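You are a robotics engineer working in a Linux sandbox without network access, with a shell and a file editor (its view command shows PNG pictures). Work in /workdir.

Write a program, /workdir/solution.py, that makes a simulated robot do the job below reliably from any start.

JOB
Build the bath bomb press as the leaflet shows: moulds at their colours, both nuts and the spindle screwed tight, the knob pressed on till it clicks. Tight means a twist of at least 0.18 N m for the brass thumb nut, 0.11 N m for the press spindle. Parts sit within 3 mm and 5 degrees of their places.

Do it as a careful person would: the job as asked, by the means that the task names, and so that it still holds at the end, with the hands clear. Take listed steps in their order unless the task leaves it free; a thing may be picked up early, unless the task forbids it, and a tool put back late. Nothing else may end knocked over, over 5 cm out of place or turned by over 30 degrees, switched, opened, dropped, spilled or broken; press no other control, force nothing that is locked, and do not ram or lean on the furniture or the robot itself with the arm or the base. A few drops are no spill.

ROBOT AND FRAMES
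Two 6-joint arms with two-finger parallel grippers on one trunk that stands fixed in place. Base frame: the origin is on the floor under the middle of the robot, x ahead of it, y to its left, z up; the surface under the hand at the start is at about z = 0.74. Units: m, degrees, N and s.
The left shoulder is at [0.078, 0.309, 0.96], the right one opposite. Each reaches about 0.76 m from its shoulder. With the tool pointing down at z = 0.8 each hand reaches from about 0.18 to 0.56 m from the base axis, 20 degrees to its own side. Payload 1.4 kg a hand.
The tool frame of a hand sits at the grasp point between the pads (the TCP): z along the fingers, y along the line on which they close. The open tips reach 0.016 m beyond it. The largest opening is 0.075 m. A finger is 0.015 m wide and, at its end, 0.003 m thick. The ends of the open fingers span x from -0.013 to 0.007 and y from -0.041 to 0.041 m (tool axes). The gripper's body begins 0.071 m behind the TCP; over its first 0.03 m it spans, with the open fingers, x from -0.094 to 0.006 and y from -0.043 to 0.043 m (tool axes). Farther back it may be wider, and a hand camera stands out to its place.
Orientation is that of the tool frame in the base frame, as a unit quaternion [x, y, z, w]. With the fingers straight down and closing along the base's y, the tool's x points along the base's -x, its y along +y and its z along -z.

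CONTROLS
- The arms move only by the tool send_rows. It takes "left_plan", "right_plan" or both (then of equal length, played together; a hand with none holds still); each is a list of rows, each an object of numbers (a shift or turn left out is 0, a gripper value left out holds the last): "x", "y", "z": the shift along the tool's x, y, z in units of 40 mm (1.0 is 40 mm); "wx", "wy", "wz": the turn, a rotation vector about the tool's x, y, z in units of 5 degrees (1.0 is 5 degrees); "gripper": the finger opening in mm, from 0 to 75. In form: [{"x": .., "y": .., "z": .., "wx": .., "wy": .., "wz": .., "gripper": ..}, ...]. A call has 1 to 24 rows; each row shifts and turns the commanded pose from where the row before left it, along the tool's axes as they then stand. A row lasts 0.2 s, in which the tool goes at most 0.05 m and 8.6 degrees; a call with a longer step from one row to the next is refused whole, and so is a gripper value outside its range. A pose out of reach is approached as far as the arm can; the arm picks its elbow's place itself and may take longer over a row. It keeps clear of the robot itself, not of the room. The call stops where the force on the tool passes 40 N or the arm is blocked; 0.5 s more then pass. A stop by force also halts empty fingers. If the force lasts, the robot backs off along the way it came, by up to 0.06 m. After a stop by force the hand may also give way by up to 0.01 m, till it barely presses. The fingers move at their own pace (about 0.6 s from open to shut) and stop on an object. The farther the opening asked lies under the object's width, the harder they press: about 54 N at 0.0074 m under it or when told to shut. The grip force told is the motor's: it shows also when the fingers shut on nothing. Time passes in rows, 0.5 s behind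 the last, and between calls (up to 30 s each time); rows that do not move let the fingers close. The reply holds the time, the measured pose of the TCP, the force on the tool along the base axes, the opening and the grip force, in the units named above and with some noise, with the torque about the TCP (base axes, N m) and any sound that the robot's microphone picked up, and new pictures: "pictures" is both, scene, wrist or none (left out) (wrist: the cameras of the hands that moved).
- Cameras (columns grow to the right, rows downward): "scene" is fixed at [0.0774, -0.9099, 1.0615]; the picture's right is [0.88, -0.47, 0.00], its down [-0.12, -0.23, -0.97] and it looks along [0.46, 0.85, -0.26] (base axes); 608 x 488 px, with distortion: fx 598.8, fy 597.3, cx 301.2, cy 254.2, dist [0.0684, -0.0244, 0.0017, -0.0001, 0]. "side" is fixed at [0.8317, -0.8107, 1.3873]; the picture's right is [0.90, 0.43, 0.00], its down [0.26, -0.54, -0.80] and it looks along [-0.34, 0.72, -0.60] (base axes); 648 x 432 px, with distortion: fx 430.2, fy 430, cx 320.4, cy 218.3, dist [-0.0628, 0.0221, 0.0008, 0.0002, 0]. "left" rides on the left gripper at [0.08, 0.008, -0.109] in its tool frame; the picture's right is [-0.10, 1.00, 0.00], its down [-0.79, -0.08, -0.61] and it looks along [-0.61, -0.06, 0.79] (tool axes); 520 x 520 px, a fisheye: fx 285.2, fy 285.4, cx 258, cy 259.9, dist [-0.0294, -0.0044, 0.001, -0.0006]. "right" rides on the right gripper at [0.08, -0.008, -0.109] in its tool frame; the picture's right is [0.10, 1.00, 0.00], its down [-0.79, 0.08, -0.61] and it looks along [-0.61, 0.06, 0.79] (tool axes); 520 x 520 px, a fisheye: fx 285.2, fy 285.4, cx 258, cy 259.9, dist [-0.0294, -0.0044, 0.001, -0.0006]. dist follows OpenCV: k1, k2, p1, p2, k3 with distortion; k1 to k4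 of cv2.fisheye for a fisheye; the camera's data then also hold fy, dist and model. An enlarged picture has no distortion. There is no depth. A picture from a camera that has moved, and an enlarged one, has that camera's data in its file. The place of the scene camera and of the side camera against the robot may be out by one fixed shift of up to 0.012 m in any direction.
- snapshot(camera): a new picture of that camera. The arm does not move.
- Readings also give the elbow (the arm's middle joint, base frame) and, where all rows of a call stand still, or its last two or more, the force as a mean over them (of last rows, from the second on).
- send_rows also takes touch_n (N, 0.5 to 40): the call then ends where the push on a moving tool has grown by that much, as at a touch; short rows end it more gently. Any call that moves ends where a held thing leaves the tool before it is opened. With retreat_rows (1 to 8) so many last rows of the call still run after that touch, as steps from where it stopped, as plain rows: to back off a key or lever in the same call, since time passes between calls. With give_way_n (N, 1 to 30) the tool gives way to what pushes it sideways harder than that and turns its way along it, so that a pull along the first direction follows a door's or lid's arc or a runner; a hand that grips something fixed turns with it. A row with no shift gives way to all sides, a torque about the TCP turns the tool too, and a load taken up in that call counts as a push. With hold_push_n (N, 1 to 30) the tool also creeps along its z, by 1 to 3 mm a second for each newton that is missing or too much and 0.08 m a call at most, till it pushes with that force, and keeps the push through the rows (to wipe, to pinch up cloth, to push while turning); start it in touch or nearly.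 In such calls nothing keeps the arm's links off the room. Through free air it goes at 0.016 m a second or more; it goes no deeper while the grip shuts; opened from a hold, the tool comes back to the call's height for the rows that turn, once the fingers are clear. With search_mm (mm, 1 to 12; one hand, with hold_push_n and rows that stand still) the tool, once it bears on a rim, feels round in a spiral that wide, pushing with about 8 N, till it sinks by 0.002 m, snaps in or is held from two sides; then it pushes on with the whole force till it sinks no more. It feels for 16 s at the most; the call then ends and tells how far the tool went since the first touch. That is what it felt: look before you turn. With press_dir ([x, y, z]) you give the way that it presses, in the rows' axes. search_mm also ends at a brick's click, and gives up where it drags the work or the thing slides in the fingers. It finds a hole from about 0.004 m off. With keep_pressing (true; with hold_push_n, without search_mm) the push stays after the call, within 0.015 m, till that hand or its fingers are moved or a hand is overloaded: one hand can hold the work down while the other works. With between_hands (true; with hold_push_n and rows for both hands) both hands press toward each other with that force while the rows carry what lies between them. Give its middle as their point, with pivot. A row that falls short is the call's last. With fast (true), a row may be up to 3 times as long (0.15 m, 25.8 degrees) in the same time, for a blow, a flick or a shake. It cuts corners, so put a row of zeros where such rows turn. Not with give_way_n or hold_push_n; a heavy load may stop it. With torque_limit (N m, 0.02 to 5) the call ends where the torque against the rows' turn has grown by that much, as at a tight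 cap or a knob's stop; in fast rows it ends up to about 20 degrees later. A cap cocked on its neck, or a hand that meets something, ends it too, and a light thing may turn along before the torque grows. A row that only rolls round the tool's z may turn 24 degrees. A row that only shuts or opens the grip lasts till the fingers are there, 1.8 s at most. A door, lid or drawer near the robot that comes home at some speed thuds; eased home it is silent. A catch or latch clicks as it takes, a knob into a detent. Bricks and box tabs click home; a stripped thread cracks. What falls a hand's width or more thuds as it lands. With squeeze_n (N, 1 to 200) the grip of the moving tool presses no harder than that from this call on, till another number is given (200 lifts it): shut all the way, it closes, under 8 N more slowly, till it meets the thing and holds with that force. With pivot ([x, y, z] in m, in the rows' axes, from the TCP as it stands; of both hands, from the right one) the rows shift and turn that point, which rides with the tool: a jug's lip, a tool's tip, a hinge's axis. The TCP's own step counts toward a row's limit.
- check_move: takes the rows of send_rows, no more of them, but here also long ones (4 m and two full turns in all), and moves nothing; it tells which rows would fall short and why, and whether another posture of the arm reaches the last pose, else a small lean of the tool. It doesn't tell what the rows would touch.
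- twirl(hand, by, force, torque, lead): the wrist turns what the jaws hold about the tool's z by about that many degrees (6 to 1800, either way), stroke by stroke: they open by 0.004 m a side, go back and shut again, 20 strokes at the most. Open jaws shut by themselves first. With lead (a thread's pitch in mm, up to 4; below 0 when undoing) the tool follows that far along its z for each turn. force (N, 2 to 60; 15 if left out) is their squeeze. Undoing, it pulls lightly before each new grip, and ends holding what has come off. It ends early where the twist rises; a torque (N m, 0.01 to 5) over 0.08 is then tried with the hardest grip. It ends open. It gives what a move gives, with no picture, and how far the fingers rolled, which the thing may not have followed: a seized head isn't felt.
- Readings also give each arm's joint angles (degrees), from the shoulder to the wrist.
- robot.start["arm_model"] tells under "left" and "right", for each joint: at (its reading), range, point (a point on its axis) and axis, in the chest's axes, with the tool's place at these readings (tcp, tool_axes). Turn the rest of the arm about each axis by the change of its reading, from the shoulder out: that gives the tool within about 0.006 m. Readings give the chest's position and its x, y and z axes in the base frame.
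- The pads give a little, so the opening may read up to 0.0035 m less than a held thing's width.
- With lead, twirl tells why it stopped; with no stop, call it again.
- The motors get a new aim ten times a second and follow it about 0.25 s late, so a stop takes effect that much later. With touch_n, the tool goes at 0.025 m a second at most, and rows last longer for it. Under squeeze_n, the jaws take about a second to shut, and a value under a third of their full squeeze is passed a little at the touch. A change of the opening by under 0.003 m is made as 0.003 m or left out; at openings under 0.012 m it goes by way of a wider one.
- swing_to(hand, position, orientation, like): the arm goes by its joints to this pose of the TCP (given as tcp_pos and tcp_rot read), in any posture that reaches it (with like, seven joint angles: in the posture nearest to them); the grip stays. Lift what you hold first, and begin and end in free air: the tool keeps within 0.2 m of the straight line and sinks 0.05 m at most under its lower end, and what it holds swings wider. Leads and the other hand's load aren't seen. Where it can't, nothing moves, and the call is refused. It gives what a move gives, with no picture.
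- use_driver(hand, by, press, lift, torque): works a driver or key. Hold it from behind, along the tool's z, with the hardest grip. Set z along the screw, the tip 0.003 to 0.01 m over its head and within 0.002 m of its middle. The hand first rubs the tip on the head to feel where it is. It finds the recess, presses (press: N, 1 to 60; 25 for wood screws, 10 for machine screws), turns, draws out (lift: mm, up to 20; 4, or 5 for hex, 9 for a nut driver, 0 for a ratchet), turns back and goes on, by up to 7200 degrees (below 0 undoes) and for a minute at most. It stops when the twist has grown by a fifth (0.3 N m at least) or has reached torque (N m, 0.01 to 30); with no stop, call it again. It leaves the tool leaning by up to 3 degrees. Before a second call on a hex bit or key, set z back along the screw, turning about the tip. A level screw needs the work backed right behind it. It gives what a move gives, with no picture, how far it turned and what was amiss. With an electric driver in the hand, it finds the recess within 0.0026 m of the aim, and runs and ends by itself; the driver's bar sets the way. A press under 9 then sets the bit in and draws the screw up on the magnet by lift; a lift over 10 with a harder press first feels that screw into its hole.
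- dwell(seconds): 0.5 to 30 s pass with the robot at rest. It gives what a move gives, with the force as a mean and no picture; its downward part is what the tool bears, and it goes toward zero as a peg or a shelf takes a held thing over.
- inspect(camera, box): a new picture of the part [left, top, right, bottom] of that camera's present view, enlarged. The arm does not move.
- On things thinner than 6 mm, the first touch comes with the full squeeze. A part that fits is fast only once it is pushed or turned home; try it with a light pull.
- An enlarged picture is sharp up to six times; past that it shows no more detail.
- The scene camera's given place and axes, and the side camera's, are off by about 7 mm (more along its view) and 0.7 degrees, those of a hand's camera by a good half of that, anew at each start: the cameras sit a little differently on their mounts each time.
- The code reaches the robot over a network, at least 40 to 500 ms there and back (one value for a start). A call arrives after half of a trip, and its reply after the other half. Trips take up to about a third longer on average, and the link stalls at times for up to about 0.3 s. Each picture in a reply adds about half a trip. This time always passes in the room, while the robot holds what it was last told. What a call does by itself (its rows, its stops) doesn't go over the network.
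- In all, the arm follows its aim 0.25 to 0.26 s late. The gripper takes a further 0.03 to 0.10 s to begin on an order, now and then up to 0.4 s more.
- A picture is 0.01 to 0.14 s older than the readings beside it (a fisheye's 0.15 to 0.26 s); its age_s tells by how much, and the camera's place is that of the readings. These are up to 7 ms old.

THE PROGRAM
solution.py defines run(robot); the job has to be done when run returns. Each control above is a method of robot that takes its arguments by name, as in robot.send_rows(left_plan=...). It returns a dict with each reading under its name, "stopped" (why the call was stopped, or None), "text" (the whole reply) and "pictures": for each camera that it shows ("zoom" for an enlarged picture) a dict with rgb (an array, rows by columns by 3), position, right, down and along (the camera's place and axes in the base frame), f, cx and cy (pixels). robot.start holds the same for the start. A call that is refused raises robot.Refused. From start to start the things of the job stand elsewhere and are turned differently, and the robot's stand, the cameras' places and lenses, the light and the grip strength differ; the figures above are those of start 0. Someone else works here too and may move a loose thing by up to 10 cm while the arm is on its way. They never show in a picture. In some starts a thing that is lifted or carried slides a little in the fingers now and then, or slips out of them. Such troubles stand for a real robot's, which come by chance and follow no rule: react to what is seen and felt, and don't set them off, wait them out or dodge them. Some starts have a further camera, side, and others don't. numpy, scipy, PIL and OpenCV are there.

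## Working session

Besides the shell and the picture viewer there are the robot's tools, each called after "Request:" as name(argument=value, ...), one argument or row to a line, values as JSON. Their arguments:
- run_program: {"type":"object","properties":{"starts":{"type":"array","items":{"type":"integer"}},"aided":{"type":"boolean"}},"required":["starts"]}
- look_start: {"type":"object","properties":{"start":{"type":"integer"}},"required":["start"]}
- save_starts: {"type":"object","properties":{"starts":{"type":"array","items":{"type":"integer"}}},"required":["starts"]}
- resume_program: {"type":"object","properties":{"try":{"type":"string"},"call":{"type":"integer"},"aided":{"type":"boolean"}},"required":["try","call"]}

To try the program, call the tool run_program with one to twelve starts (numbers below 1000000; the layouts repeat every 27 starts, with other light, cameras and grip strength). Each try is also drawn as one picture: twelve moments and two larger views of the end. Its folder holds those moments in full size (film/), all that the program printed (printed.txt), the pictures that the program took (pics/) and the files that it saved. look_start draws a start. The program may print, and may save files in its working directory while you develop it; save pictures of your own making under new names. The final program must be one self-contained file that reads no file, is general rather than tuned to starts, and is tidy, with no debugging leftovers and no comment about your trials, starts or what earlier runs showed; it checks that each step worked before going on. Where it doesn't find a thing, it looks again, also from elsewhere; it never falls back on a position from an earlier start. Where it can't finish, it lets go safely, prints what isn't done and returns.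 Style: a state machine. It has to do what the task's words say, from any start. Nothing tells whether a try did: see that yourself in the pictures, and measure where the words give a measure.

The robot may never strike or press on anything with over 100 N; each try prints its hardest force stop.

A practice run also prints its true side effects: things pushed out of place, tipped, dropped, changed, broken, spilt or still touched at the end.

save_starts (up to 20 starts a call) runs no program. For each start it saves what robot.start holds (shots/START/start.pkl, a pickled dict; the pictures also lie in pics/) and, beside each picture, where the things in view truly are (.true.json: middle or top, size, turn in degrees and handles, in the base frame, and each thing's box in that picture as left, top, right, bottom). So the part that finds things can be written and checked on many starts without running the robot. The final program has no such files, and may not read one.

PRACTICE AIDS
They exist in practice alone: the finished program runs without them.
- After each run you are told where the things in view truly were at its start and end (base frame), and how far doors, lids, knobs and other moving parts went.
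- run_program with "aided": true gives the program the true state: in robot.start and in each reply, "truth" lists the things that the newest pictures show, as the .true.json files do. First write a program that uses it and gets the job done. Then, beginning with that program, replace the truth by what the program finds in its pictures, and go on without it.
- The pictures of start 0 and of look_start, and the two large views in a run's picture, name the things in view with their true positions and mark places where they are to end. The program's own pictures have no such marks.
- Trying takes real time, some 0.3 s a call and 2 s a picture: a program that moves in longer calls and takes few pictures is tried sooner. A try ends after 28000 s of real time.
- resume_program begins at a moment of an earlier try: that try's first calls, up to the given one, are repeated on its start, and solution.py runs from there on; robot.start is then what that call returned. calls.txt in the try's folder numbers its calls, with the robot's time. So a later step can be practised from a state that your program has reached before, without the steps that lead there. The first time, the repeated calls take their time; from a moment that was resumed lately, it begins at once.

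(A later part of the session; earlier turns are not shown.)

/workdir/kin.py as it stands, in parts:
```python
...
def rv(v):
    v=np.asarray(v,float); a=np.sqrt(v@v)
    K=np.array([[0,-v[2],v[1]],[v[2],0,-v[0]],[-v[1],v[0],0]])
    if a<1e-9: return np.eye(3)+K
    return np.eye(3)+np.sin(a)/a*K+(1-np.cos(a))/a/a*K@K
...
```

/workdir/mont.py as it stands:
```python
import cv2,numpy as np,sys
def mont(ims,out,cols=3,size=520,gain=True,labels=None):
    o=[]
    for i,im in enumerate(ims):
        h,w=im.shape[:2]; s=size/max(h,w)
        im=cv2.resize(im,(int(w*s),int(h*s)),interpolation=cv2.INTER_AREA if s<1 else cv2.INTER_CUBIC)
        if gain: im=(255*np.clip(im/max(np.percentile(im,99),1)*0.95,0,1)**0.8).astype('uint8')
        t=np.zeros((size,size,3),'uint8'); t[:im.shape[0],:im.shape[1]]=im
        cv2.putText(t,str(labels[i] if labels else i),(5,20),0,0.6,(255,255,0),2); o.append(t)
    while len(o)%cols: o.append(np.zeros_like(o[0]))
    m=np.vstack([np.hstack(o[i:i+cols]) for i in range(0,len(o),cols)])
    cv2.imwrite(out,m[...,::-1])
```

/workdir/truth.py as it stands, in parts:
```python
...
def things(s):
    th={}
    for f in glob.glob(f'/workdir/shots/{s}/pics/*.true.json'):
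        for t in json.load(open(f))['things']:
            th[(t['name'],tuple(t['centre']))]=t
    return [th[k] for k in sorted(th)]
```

View /workdir/v/a.png

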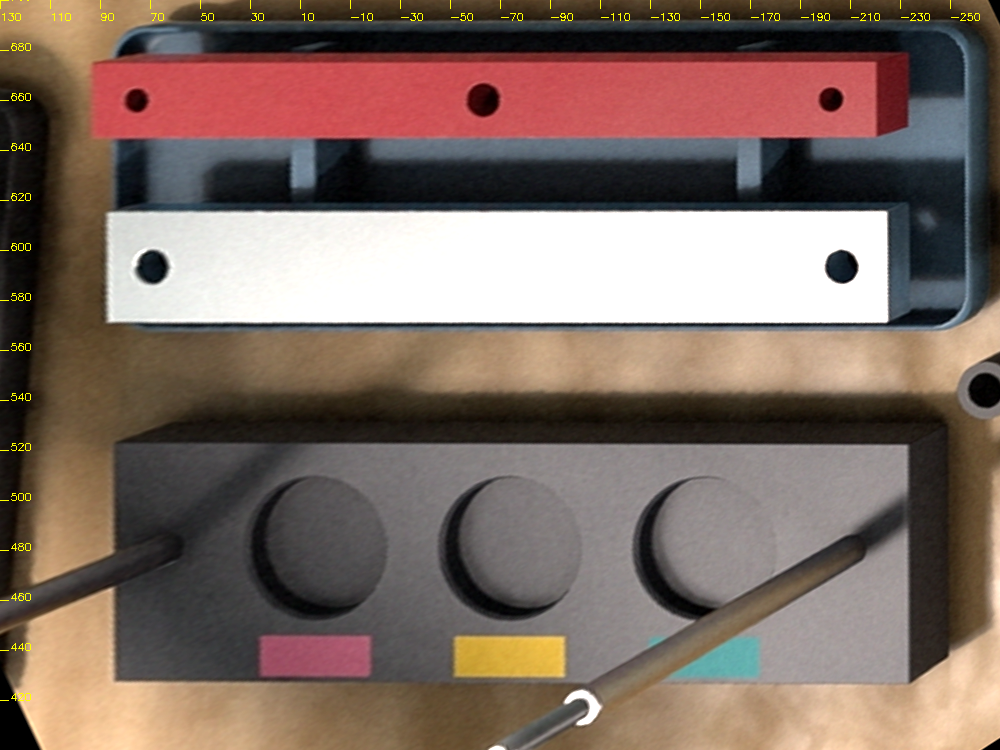

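View /workdir/v/b.png

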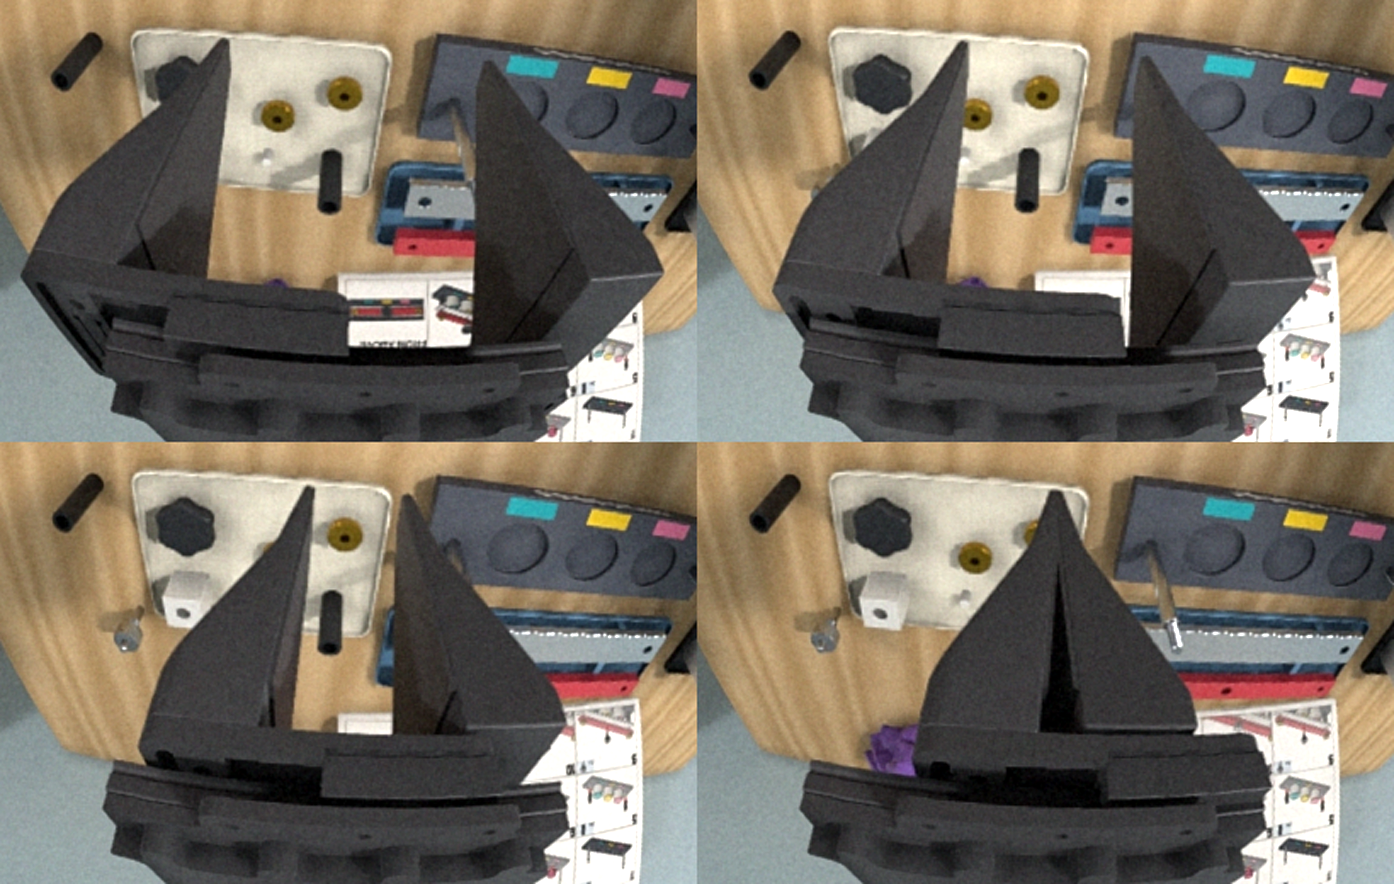

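```bash
cd /workdir; cat > vis.py <<'EOF'
import numpy as np, cv2
from kin import *
def pose(R=np.eye(3),p=(0,0,0)):
    T=np.eye(4); T[:3,:3]=R; T[:3,3]=p; return T
def inv(T): return pose(T[:3,:3].T,-T[:3,:3].T@T[:3,3])
def app(T,X): return X@T[:3,:3].T+T[:3,3]
def unit(v): return v/np.maximum(np.linalg.norm(v,axis=-1,keepdims=True),1e-12)
class View:
    def __init__(s,c):
        s.rgb=c['rgb']; s.h,s.w=s.rgb.shape[:2]; s.model=c.get('model'); s.k=c.get('dist')
        s.f=np.array([c['f'],c.get('fy',c['f'])]); s.c=np.array([c['cx'],c['cy']])
        s.read=pose(Rot.from_matrix(np.array([c['right'],c['down'],c['along']]).T).as_matrix(),c['position'])
        s.img=np.sqrt(cv2.GaussianBlur(s.rgb.astype('float32'),(0,0),0.7)+6)
    def project(s,X):
        if s.model=='fisheye':
            r=np.hypot(X[...,0],X[...,1]); t=np.arctan2(r,X[...,2]); k=s.k; t2=np.minimum(t*t,2)
            uv=X[...,:2]*(t*(1+t2*(k[0]+t2*(k[1]+t2*(k[2]+t2*k[3]))))/np.maximum(r,1e-9))[...,None]
        else:
            uv=X[...,:2]/np.maximum(X[...,2:],1e-4)
            if s.model=='radial':
                k=s.k; u,v=uv[...,0],uv[...,1]; r2=u*u+v*v; g=1+k[0]*r2+k[1]*r2*r2
                uv=np.stack([u*g+2*k[2]*u*v+k[3]*(r2+2*u*u), v*g+k[2]*(r2+2*v*v)+2*k[3]*u*v],-1)
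        return uv*s.f+s.c
    def rays(s,uv):
        d=(np.asarray(uv,float)-s.c)/s.f
        if s.model=='fisheye':
            r=np.linalg.norm(d,axis=-1,keepdims=True); t=r.copy(); k=s.k
            for _ in range(6): t2=t*t; t=r/(1+t2*(k[0]+t2*(k[1]+t2*(k[2]+t2*k[3]))))
            return np.concatenate([d/np.maximum(r,1e-9)*np.sin(t),np.cos(t)],-1)
        if s.model=='radial':
            d0=d.copy()
            for _ in range(8): d=d+d0-(s.project(np.concatenate([d,np.ones_like(d[...,:1])],-1))-s.c)/s.f
        return unit(np.concatenate([d,np.ones_like(d[...,:1])],-1))
    def inside(s,uv,m=4):
        ok=(uv[:,0]>m)&(uv[:,0]<s.w-1-m)&(uv[:,1]>m)&(uv[:,1]<s.h-1-m)
        if s.model=='fisheye': ok&=np.linalg.norm(uv-s.c,axis=1)<285-m
        return ok
    def sample(s,uv):
        u=uv.astype('float32').reshape(len(uv),-1,2)
        return cv2.remap(s.img,u[...,0],u[...,1],cv2.INTER_LINEAR,borderMode=cv2.BORDER_REPLICATE).reshape(uv.shape[:-1]+(3,))
class Shape:
    def __init__(s): s.X=[]; s.T=[]; s.tag=[]; s.sides=[]; s.cyls=[]; s.boxes=[]
    def circle(s,r,z,x=0,y=0,n=None,tag=''):
        n=n or 40; a=(np.arange(n)+0.5)*2*np.pi/n
        s.X+=list(np.c_[x+r*np.cos(a),y+r*np.sin(a),np.full(n,z)]); s.T+=list(np.c_[-np.sin(a),np.cos(a),0*a]); s.tag+=[tag]*n
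    def seg(s,a,b,n,tag=''):
        a,b=np.array(a,float),np.array(b,float); t=(np.arange(n)+0.8)/(n+0.6)
        s.X+=list(a+t[:,None]*(b-a)); s.T+=[unit(b-a)]*n; s.tag+=[tag]*n
    def rect(s,x0,x1,y0,y1,z,nx,ny,tag=''):
        for x in (x0,x1): s.seg((x,y0,z),(x,y1,z),ny,tag)
        for y in (y0,y1): s.seg((x0,y,z),(x1,y,z),nx,tag)
    def cyl(s,r,z0,z1,x=0,y=0,bore=0,n=6,tag=''):
        s.cyls.append((x,y,bore,r,z0,z1))
        if n: s.sides.append((x,y,r,z0,z1,n,tag))
    def points(s,C):
        X=[np.array(s.X).reshape(-1,3)]; T=[np.array(s.T).reshape(-1,3)]; tag=list(s.tag)
        for x,y,r,z0,z1,n,tg in s.sides:
            a0=np.arctan2(C[1]-y,C[0]-x); da=np.arccos(min(r/np.hypot(C[0]-x,C[1]-y),1))
            z=z0+(z1-z0)*(np.arange(n)+0.8)/(n+0.6)
            for a in (a0-da,a0+da):
                X.append(np.c_[np.full(n,x+r*np.cos(a)),np.full(n,y+r*np.sin(a)),z]); T.append(np.tile([0,0,1.],(n,1))); tag+=[tg]*n
        return np.vstack(X),np.vstack(T),np.array(tag)
    def hides(s,X,C,g):
        D=C-X; L=np.linalg.norm(D,axis=1); D=D/L[:,None]; D=np.where(np.abs(D)<1e-9,1e-9,D); hid=np.zeros(len(X),bool)
        for lo,hi in s.boxes:
            a,b=(np.array(lo)-g-X)/D,(np.array(hi)+g-X)/D
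            hid|=np.minimum(np.maximum(a,b).min(1),L)>np.maximum(np.minimum(a,b).max(1),0)
        A=D[:,0]**2+D[:,1]**2
        for x,y,ri,ro,z0,z1 in s.cyls:
            a,b=(z0-g-X[:,2])/D[:,2],(z1+g-X[:,2])/D[:,2]
            P=X[:,:2]-(x,y); m=-(P*D[:,:2]).sum(1)/A; d2=(P*P).sum(1)-m*m*A
            h=np.sqrt(np.maximum((ro+g)**2-d2,0)/A)
            t0=np.maximum(np.maximum(np.minimum(a,b),0),m-h); t1=np.minimum(np.minimum(np.maximum(a,b),L),m+h)
            hit=t1>t0
            if ri>0:
                h=np.sqrt(np.maximum((ri-g)**2-d2,0)/A); hit&=(t0<m-h)|(t1>m+h)
            hid|=hit
        return hid
def finger_hulls(w):
    F=np.array([[0.005,0,0.017],[-0.005,0,0.017],[0.005,0.004,0.017],[-0.005,0.004,0.017],[0.007,0,-0.07],[-0.094,0,-0.07],[0.007,0.03,-0.05],[0.007,0.03,-0.07],[-0.094,0.02,-0.07]])
    H=[(F+[0,w/2,0])*[1,sg,1] for sg in (1,-1)]
    H.append(np.array([[x,y,z] for x in (0.008,-0.094) for y in (-0.045,0.045) for z in (-0.056,-0.105)]))
    return H
def search(view,Xc,Tc,reach):
    """edge search along normals; returns uv, normal, found offset, strength"""
    uv=view.project(Xc); t=unit(view.project(Xc+1e-4*Tc)-uv); n=np.c_[-t[:,1],t[:,0]]
    o=np.arange(-reach-1.5,reach+1.51,0.5)
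    G=uv[:,None,None]+o[None,:,None,None]*n[:,None,None]+np.array([-1.5,0,1.5])[None,None,:,None]*t[:,None,None]
    P=view.sample(G).mean(2); g=np.linalg.norm(P[:,4:]-P[:,:-4],axis=2)/2; o=o[2:-2]
    m=g[:,1:-1]; pk=(m>=g[:,:-2])&(m>g[:,2:])
    sc=pk*np.sqrt(m)*np.exp(-0.5*(o[1:-1]/(0.7*reach+0.5))**2)*(m>0.25*m.max(1,keepdims=True))
    i=sc.argmax(1)+1; k=np.arange(len(i)); a,b,c=g[k,i-1],g[k,i],g[k,i+1]
    off=o[i]+0.25*(a-c)/np.minimum(a-2*b+c,-1e-6)
    return uv,n,off,b*(sc.max(1)>0)
def draw(view,uv,col,im=None,sc=2):
    if im is None:
        im=cv2.resize(view.rgb,None,fx=sc,fy=sc,interpolation=cv2.INTER_CUBIC); im=(255*np.clip(im/np.percentile(im,99),0,1)**0.8).astype('uint8')
    for u in uv:
        if np.abs(u).max()<3000: cv2.circle(im,tuple(int(x) for x in ((u+0.5)*sc-0.5)*16),16,col,-1,cv2.LINE_AA,4)
    return im
EOF
cat > shapes0.py <<'EOF'
from vis import *
D0=dict(th=18,xo=6,pk=78,pr=28.5,py=138,r1=6,r2=4,h1=99,h2=121,lx=-44,lw=8,ll=22.5,
 Lr=23,Lf=5,Ur=23,Uf=10,Si=23.8,Ph=6.7,Hh=4.7,Hc=6.5,Ti=7,To=10.8,Th=63,Nh=4,Nb=9,Nz=4,Nr=15,Nt=15,So=27.5,Lo=27,Uo=27,Lh=30,Uh=36,Sh=52)
def build(D):
    d={k:v/1000 for k,v in D.items()}; globals().update(d); S={}
    s=S['base']=Shape()
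    s.rect(-0.048-xo,0.048-xo,-0.16,0.16,0,10,36,'top'); s.rect(-0.048-xo,0.048-xo,-0.16,0.16,-th,10,36,'bot'); s.boxes.append(((-0.048-xo,-0.16,-th),(0.048-xo,0.16,0)))
    for y in (-pk,0,pk): s.circle(pr,0,0,y,tag='pocket'); s.rect(lx-lw,lx+lw,y-ll,y+ll,0,3,7,'label')
    for y in (-py,py):
        s.cyl(r1,0,h1,0,y,n=14,tag='post'); s.cyl(r2,h1,h2,0,y,n=4,tag='stud'); s.circle(r1,h1,0,y,12,'sh'); s.circle(r2,h2,0,y,10,'tip')
    s=S['lower']=Shape(); s.cyl(Lo,0,Lf,n=0); s.cyl(Lr,Lf,Lh,n=5,tag='side'); s.circle(Lo,0,tag='b'); s.circle(Lo,Lf,tag='f'); s.circle(Lr,Lh,tag='t')
    s=S['upper']=Shape(); s.cyl(Ur,0,Uh-Uf,n=5,tag='side'); s.cyl(Uo,Uh-Uf,Uh,n=2); s.circle(Ur,0,tag='b'); s.circle(Uo,Uh-Uf,tag='f'); s.circle(Uo,Uh,tag='t')
    s=S['sleeve']=Shape(); s.cyl(So,0,Sh,bore=Si,n=8,tag='side'); s.circle(So,0,tag='b'); s.circle(So,Sh,tag='t'); s.circle(Si,Sh,tag='ti')
    s=S['tube']=Shape(); s.cyl(To,0,Th,bore=Ti,n=10,tag='side'); s.circle(To,0,n=24,tag='b'); s.circle(To,Th,n=24,tag='t'); s.circle(Ti,Th,n=16,tag='ti')
    s=S['nut']=Shape(); s.cyl(Nr,Nz,Nt,n=2,tag='side'); s.circle(Nr,Nz,n=30,tag='b'); s.circle(Nr,Nt,n=30,tag='t'); s.circle(Nh,Nt,n=12,tag='ti')
    for nm,w,h,r in (('plate',0.022,0.01,Ph),('bar',0.015,0.014,Hh)):
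        s=S[nm]=Shape(); s.rect(-w,w,-0.155,0.155,h,5,30,'t'); s.rect(-w,w,-0.155,0.155,0,5,30,'b'); s.boxes.append(((-w,-0.155,0),(w,0.155,h)))
        for y in (-py,py): s.circle(r,h,0,y,14,'hole')
    s.circle(Hc,h,n=14,tag='hole')
    return S
KIND={'press base':'base','mould sleeve':'sleeve','stop tube':'tube','brass thumb nut':'nut','wide press plate':'plate','red head bar':'bar'}
def scene(start):
    from truth import things
    O=[]
    for t in things(start):
        k=KIND.get(t['name']) or t['name'].split()[1]
        R=rv([0,0,np.radians(t['yaw']+90)]) if k in('base','plate','bar') else np.eye(3)
        p=np.array([*t['centre'][:2],t['foot_top_z'][0]])
        if k=='base': p+=R@[0.006,0,0.018]
        O.append([k,pose(R,p),t['name']])
    return O
MOUNT={}
def mount(side):
    sg=1 if side=='left' else -1
    al=np.array([-0.609,-0.0595*sg,0.791]); ri=np.array([-0.0972*sg,0.9953,0]); 
    return pose(Rot.from_matrix(np.array([ri,np.cross(al,ri),al]).T).as_matrix(),[0.080,0.0078*sg,-0.1093])
def grip_hides(side,w,Xc):
    X=Xc[:,:2]/np.maximum(Xc[:,2:],1e-3); hid=np.zeros(len(X),bool)
    for H in finger_hulls(w):
        P=app(inv(mount(side)),H); h=cv2.convexHull((P[:,:2]/P[:,2:]).astype('float32'))[:,0].astype(float)
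        e=unit(np.roll(h,-1,0)-h); d=(X[:,None,0]-h[:,0])*e[:,1]-(X[:,None,1]-h[:,1])*e[:,0]
        hid|=(d<0.035).all(1)
    return hid
def visible(view,Tc,O,S,side,w):
    out=[]; C=Tc[:3,3]
    for i,(k,T,_) in enumerate(O):
        Cl=app(inv(T),C); X,Tg,tag=S[k].points(Cl); Xw=app(T,X); Xc=app(inv(Tc),Xw)
        ok=view.inside(view.project(Xc))&(Xc[:,2]>0.02)
        if side: ok&=~grip_hides(side,w,Xc)
        if ok.any():
            for j,(k2,T2,_) in enumerate(O):
                Ti=inv(T2); ok&=~S[k2].hides(app(Ti,Xw),app(Ti,C),-0.0002 if i==j else 0.0007)
        out.append((np.nonzero(ok)[0],Xc[ok],Tg[ok]@(Tc[:3,:3].T@T[:3,:3]).T,tag[ok]))
    return out
EOF
cat > t1.py <<'EOF'
import pickle,sys
from shapes0 import *
from mont import *
L=pickle.load(open('runs/005_start0/log.pkl','rb')); S=build(D0); O=scene(0); ims=[]
for i,side in ((2,'right'),(12,'right'),(52,'left'),(82,'left')):
    v=View(L[i][2]['pictures'][side]); V=visible(v,v.read,O,S,side,0.075)
    im=draw(v,v.project(np.vstack([x[1] for x in V])),(0,255,0),sc=1.5)
    for H in finger_hulls(0.075): draw(v,v.project(app(inv(mount(side)),H)),(255,0,0),im,1.5)
    ims.append(im)
mont(ims,'v/a.png',2,780,False)
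EOF
python3 t1.py
```

```text
(no output)
```

View /workdir/v/a.png

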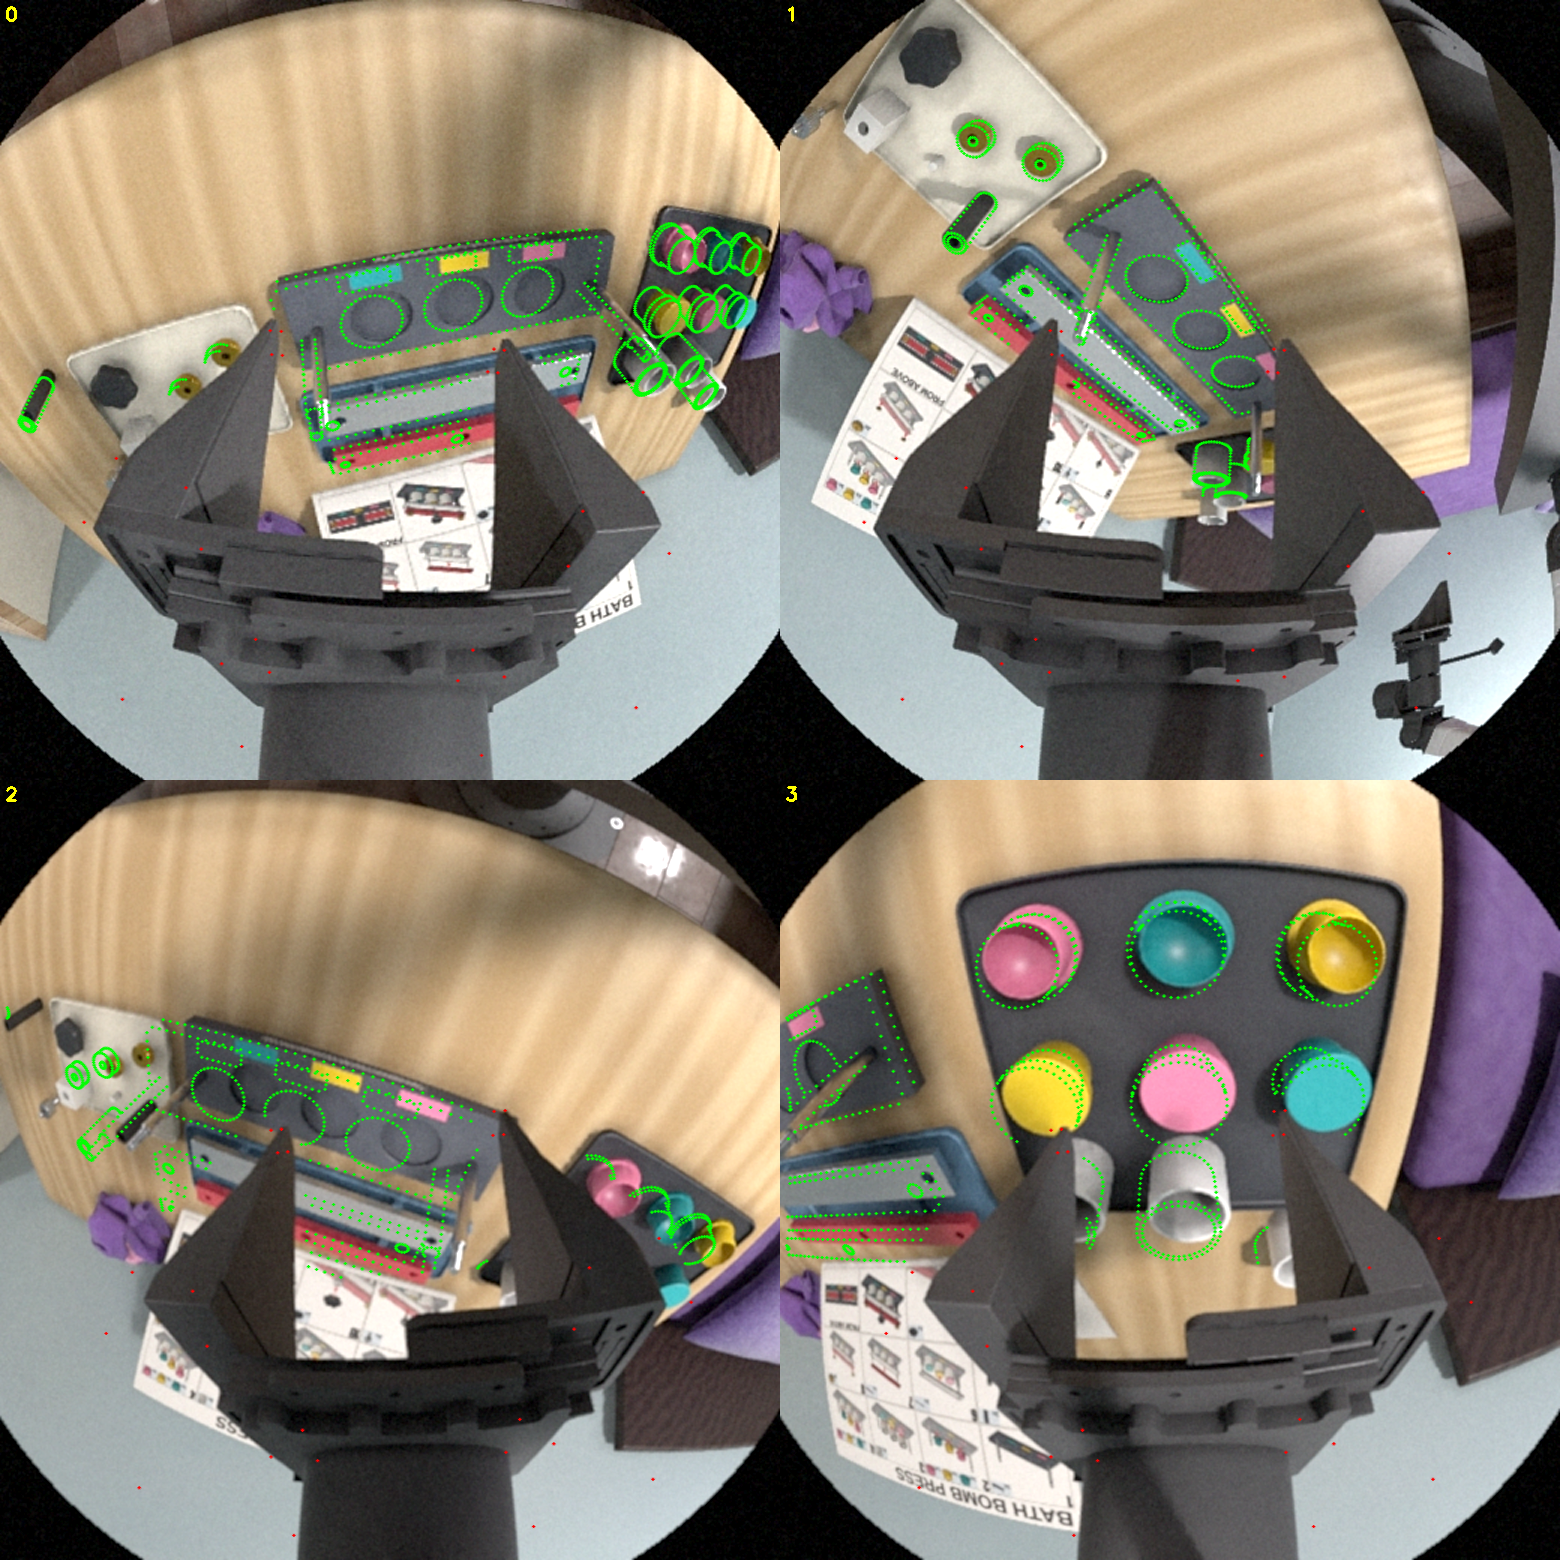

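```bash
cd /workdir; cat > calib.py <<'EOF'
import pickle,sys
from shapes0 import *
from mont import *
np.set_printoptions(precision=2,suppress=True,linewidth=170)
def orient_maps(v,sig):
    gx=cv2.Sobel(v.img,cv2.CV_32F,1,0)/8; gy=cv2.Sobel(v.img,cv2.CV_32F,0,1)/8; M=[]
    for a in np.arange(8)*np.pi/8:
        g=np.linalg.norm(gx*np.cos(a)+gy*np.sin(a),axis=2); h=np.linalg.norm(-gx*np.sin(a)+gy*np.cos(a),axis=2)
        g=np.clip(g-h,0,None); M.append(cv2.GaussianBlur(g/(g+0.4),(0,0),sig))
    return np.array(M)
def coarse(v,Tc,O,S,side,w):
    M=orient_maps(v,1.5); V=visible(v,Tc,O,S,side,w); X=np.vstack([x[1] for x in V])[::2]; T=np.vstack([x[2] for x in V])[::2]
    uv=v.project(X); t=v.project(X+1e-4*T)-uv; b=np.round((np.arctan2(t[:,1],t[:,0])+np.pi/2)/(np.pi/8)).astype(int)%8
    best=(-1,)
    for dz in (-0.008,0,0.008):
      for c in np.radians(np.arange(-6,6.1,1.5)):
        g=np.radians(np.arange(-7,7.1,0.5)); W=np.array([[a,bb,c] for a in g for bb in g]); R=Rot.from_rotvec(W).as_matrix()
        u=np.clip(np.round(v.project(np.einsum('hij,nj->hni',R,X+[0,0,dz]))).astype(int),0,519)
        sc=M[b[None],u[...,1],u[...,0]].mean(1); i=sc.argmax()
        if sc[i]>best[0]: best=(sc[i],R[i],dz)
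    return Tc@inv(pose(best[1])@pose(p=(0,0,best[2])))
def measure(v,Tc,O,S,side,w,reach):
    V=visible(v,Tc,O,S,side,w); out=[]
    for idx,Xc,Tg,tag in V:
        if len(idx)==0: out.append(None); continue
        uv,n,off,st=search(v,Xc,Tg,reach); e=uv+n*off[:,None]; r=v.rays(e); m=unit(np.cross(v.rays(e+np.c_[n[:,1],-n[:,0]]),r))
        sc=1/np.abs((m*v.rays(e+n)).sum(1)); ok=st>0.12
        out.append((idx[ok],(m*sc[:,None])[ok],np.minimum(st/0.5,1)[ok],tag[ok],e[ok]))
    return out
def resid(Tc,O,S,Ms):
    r=[]
    for (k,T,_),M in zip(O,Ms):
        if M is None: continue
        X=S[k].points(app(inv(T),Tc[:3,3]))[0][M[0]]; r.append((unit(app(inv(Tc)@T,X))*M[1]).sum(1))
    return np.concatenate(r)
def step(T,d): return pose(rv(d[3:])@T[:3,:3],T[:3,3]+d[:3])
def camfit(v,Tc,O,S,side,w,reaches):
    for reach in reaches:
        Ms=measure(v,Tc,O,S,side,w,reach); ww=np.concatenate([M[2] for M in Ms if M is not None])
        r=resid(Tc,O,S,Ms); J=np.array([(resid(step(Tc,d*1e-5),O,S,Ms)-r)/1e-5 for d in np.eye(6)]).T; d=np.zeros(6)
        for it in range(6):
            W=ww/(1+((r+J@d)/(0.25*reach))**2); d=-np.linalg.solve(J.T@(J*W[:,None]),J.T@(W*r))
        Tc=step(Tc,d)
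    return Tc,np.mean(np.abs(r+J@d)<0.7),len(r)
if __name__=='__main__':
    st=int(sys.argv[1]); L=pickle.load(open(f'runs/005_start{st}/log.pkl','rb')); D=dict(D0); S=build(D); O=scene(st); F=[]
    for i,(n,k,r,t) in enumerate(L):
        for c,p in r.get('pictures',{}).items():
            if c in('left','right'):
                v=View(p); w=r[c+'_grip_width']; Tc=coarse(v,v.read,O,S,c,w); Tc,inl,N=camfit(v,Tc,O,S,c,w,(6,5,4,3,2))
                F.append([i,c,v,w,Tc,inl]); 
    names=[k for k in D if k not in('Lh','Uh','Sh','Th','Nt','Nb')]
    for outer,reach in enumerate((3,3,2,2,2,1.5)):
        nd,no,nc=len(names),len(O),len(F); n=nd+4*no+6*nc; H=np.zeros((n,n)); g=np.zeros(n); Sd=[build({**D,k:D[k]+0.01}) for k in names]; S=build(D); tot=[]
        for ci,f in enumerate(F):
            i,c,v,w,Tc,_=f; Ms=measure(v,Tc,O,S,c,w,reach); ww=np.concatenate([M[2] for M in Ms if M is not None]); r=resid(Tc,O,S,Ms); J=np.zeros((len(r),n))
            for j,s in enumerate(Sd): J[:,j]=(resid(Tc,O,s,Ms)-r)/0.01
            own=np.concatenate([np.full(len(M[0]),j) for j,M in enumerate(Ms) if M is not None])
            for a,ax in enumerate((0,1,2,5)):
                dj=(resid(Tc,[[k,step(T,np.eye(6)[ax]*1e-5),_] for k,T,_ in O],S,Ms)-r)/1e-5
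                J[np.arange(len(r)),nd+4*own+a]=dj
            for a in range(6): J[:,nd+4*no+6*ci+a]=(resid(step(Tc,np.eye(6)[a]*1e-5),O,S,Ms)-r)/1e-5
            W=ww/(1+(r/(0.3*reach))**2); H+=J.T@(J*W[:,None]); g+=J.T@(W*r); tot.append(r); f[5]=np.mean(np.abs(r)<0.7)
        O0=scene(st); H[np.arange(nd),np.arange(nd)]+=0.5
        for j,(o,o0) in enumerate(zip(O,O0)):
            e=np.r_[o[1][:3,3]-o0[1][:3,3],0]; sg=np.array([3e-4,3e-4,5e-5 if o[0]!='base' else 1e-3,0.01]); k=nd+4*j+np.arange(4); H[k,k]+=1/sg**2; g[k]+=e/sg**2
        d=-np.linalg.solve(H,g)
        for j,k in enumerate(names): D[k]+=d[j]
        for j,o in enumerate(O): x=d[nd+4*j:nd+4*j+4]; o[1]=step(o[1],np.r_[x[:3],0,0,x[3] if o[0] in('base','plate','bar') else 0])
        for j,f in enumerate(F): f[4]=step(f[4],d[nd+4*no+6*j:nd+4*no+6*j+6])
        print(outer,np.median(np.abs(np.concatenate(tot))))
    print({k:round(float(x),2) for k,x in D.items()})
    print(np.array([(o[1][:3,3]-o0[1][:3,3])*1000 for o,o0 in zip(O,O0)]).T)
    print([round(float(f[5]),2) for f in F])
    pickle.dump((D,O,[(i,c,v.read,Tc,inl,L[i][2][c+'_joint angles']) for i,c,v,w,Tc,inl in F],{k:v for k,v in L[0][2].items() if k!='pictures'}),open(f'cal{st}.pkl','wb'))
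EOF
export OMP_NUM_THREADS=1; (python3 calib.py 0 > c0.txt 2>&1 &  python3 calib.py 13 > c13.txt 2>&1; wait); cat c0.txt c13.txt
```

```text
0 0.4909696020983034
1 0.3541908809599903
2 0.3212274861633091
3 0.31062622596553524
4 0.306547267039484
5 0.2945395129892958
{'th': 17.0, 'xo': 5.46, 'pk': 78.1, 'pr': 28.34, 'py': 137.14, 'r1': 5.73, 'r2': 3.74, 'h1': 99.47, 'h2': 119.23, 'lx': -42.35, 'lw': 8.65, 'll': 22.46, 'Lr': 22.51, 'Lf': 4.13, 'Ur': 21.52, 'Uf': 10.71, 'Si': 22.86, 'Ph': 5.39, 'Hh': 3.86, 'Hc': 5.36, 'Ti': 6.59, 'To': 9.57, 'Th': 63.0, 'Nh': 3.59, 'Nb': 9.0, 'Nz': 5.84, 'Nr': 13.67, 'Nt': 15.0, 'So': 27.77, 'Lo': 27.16, 'Uo': 27.26, 'Lh': 30.0, 'Uh': 36.0, 'Sh': 52.0}
[[-0.1  -0.21  0.19 -0.12  0.19 -0.17 -0.47  0.06 -0.29  0.31  0.1   0.43  0.11 -0.21  0.06  0.12]
 [-0.17 -0.13 -0.27  0.32  0.81 -0.12 -0.28  0.23 -0.18 -0.07 -0.34  0.48 -0.41 -0.2   0.18  0.13]
 [-0.02 -0.02  0.01  0.02  0.06  0.05 -0.05  1.03 -0.04  0.02  0.04  0.03 -0.02 -0.   -0.   -0.07]]
[0.75, 0.7, 0.79, 0.81, 0.85, 0.81, 0.79, 0.82, 0.84, 0.81, 0.78, 0.81, 0.81, 0.78, 0.92, 0.88, 0.89, 0.88, 0.85, 0.84, 0.75, 0.77, 0.77, 0.76, 0.75, 0.77, 0.82, 0.81, 0.83, 0.85, 0.85, 0.82, 0.77, 0.81, 0.85, 0.81, 0.79, 0.82, 0.84, 0.84, 0.79, 0.85, 0.86, 0.88, 0.49, 0.73]
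0 0.4578722516175624
1 0.31213892376227426
2 0.2870305499391339
3 0.2775969236580096
4 0.2751697549130654
5 0.265313406745026
{'th': 17.14, 'xo': 5.42, 'pk': 78.1, 'pr': 28.35, 'py': 137.18, 'r1': 5.84, 'r2': 3.72, 'h1': 98.74, 'h2': 119.06, 'lx': -42.37, 'lw': 8.52, 'll': 22.38, 'Lr': 21.9, 'Lf': 3.77, 'Ur': 21.46, 'Uf': 10.52, 'Si': 23.14, 'Ph': 5.55, 'Hh': 3.91, 'Hc': 5.43, 'Ti': 6.35, 'To': 9.7, 'Th': 63.0, 'Nh': 3.58, 'Nb': 9.0, 'Nz': 5.78, 'Nr': 13.73, 'Nt': 15.0, 'So': 27.6, 'Lo': 27.13, 'Uo': 27.05, 'Lh': 30.0, 'Uh': 36.0, 'Sh': 52.0}
[[-0.01 -0.05  0.11  0.07  0.09  0.27 -0.53  0.11 -0.04  0.21 -0.12  0.42 -0.36 -0.12  0.33 -0.37]
 [-0.15 -0.01  0.04  0.09  0.34 -0.07 -0.16  0.01 -0.07 -0.22 -0.19 -0.08  0.35 -0.08  0.25 -0.06]
 [-0.03 -0.01  0.01  0.03  0.05  0.07 -0.1   0.86 -0.01  0.03  0.01  0.03 -0.01  0.    0.01 -0.08]]
[0.71, 0.78, 0.8, 0.84, 0.84, 0.8, 0.83, 0.82, 0.84, 0.85, 0.76, 0.83, 0.82, 0.8, 0.9, 0.88, 0.89, 0.88, 0.91, 0.91, 0.86, 0.77, 0.77, 0.76, 0.77, 0.78, 0.88, 0.87, 0.86, 0.86, 0.88, 0.88, 0.81, 0.85, 0.88, 0.84, 0.82, 0.86, 0.84, 0.87, 0.85, 0.84, 0.84, 0.9, 0.73, 0.82]
```

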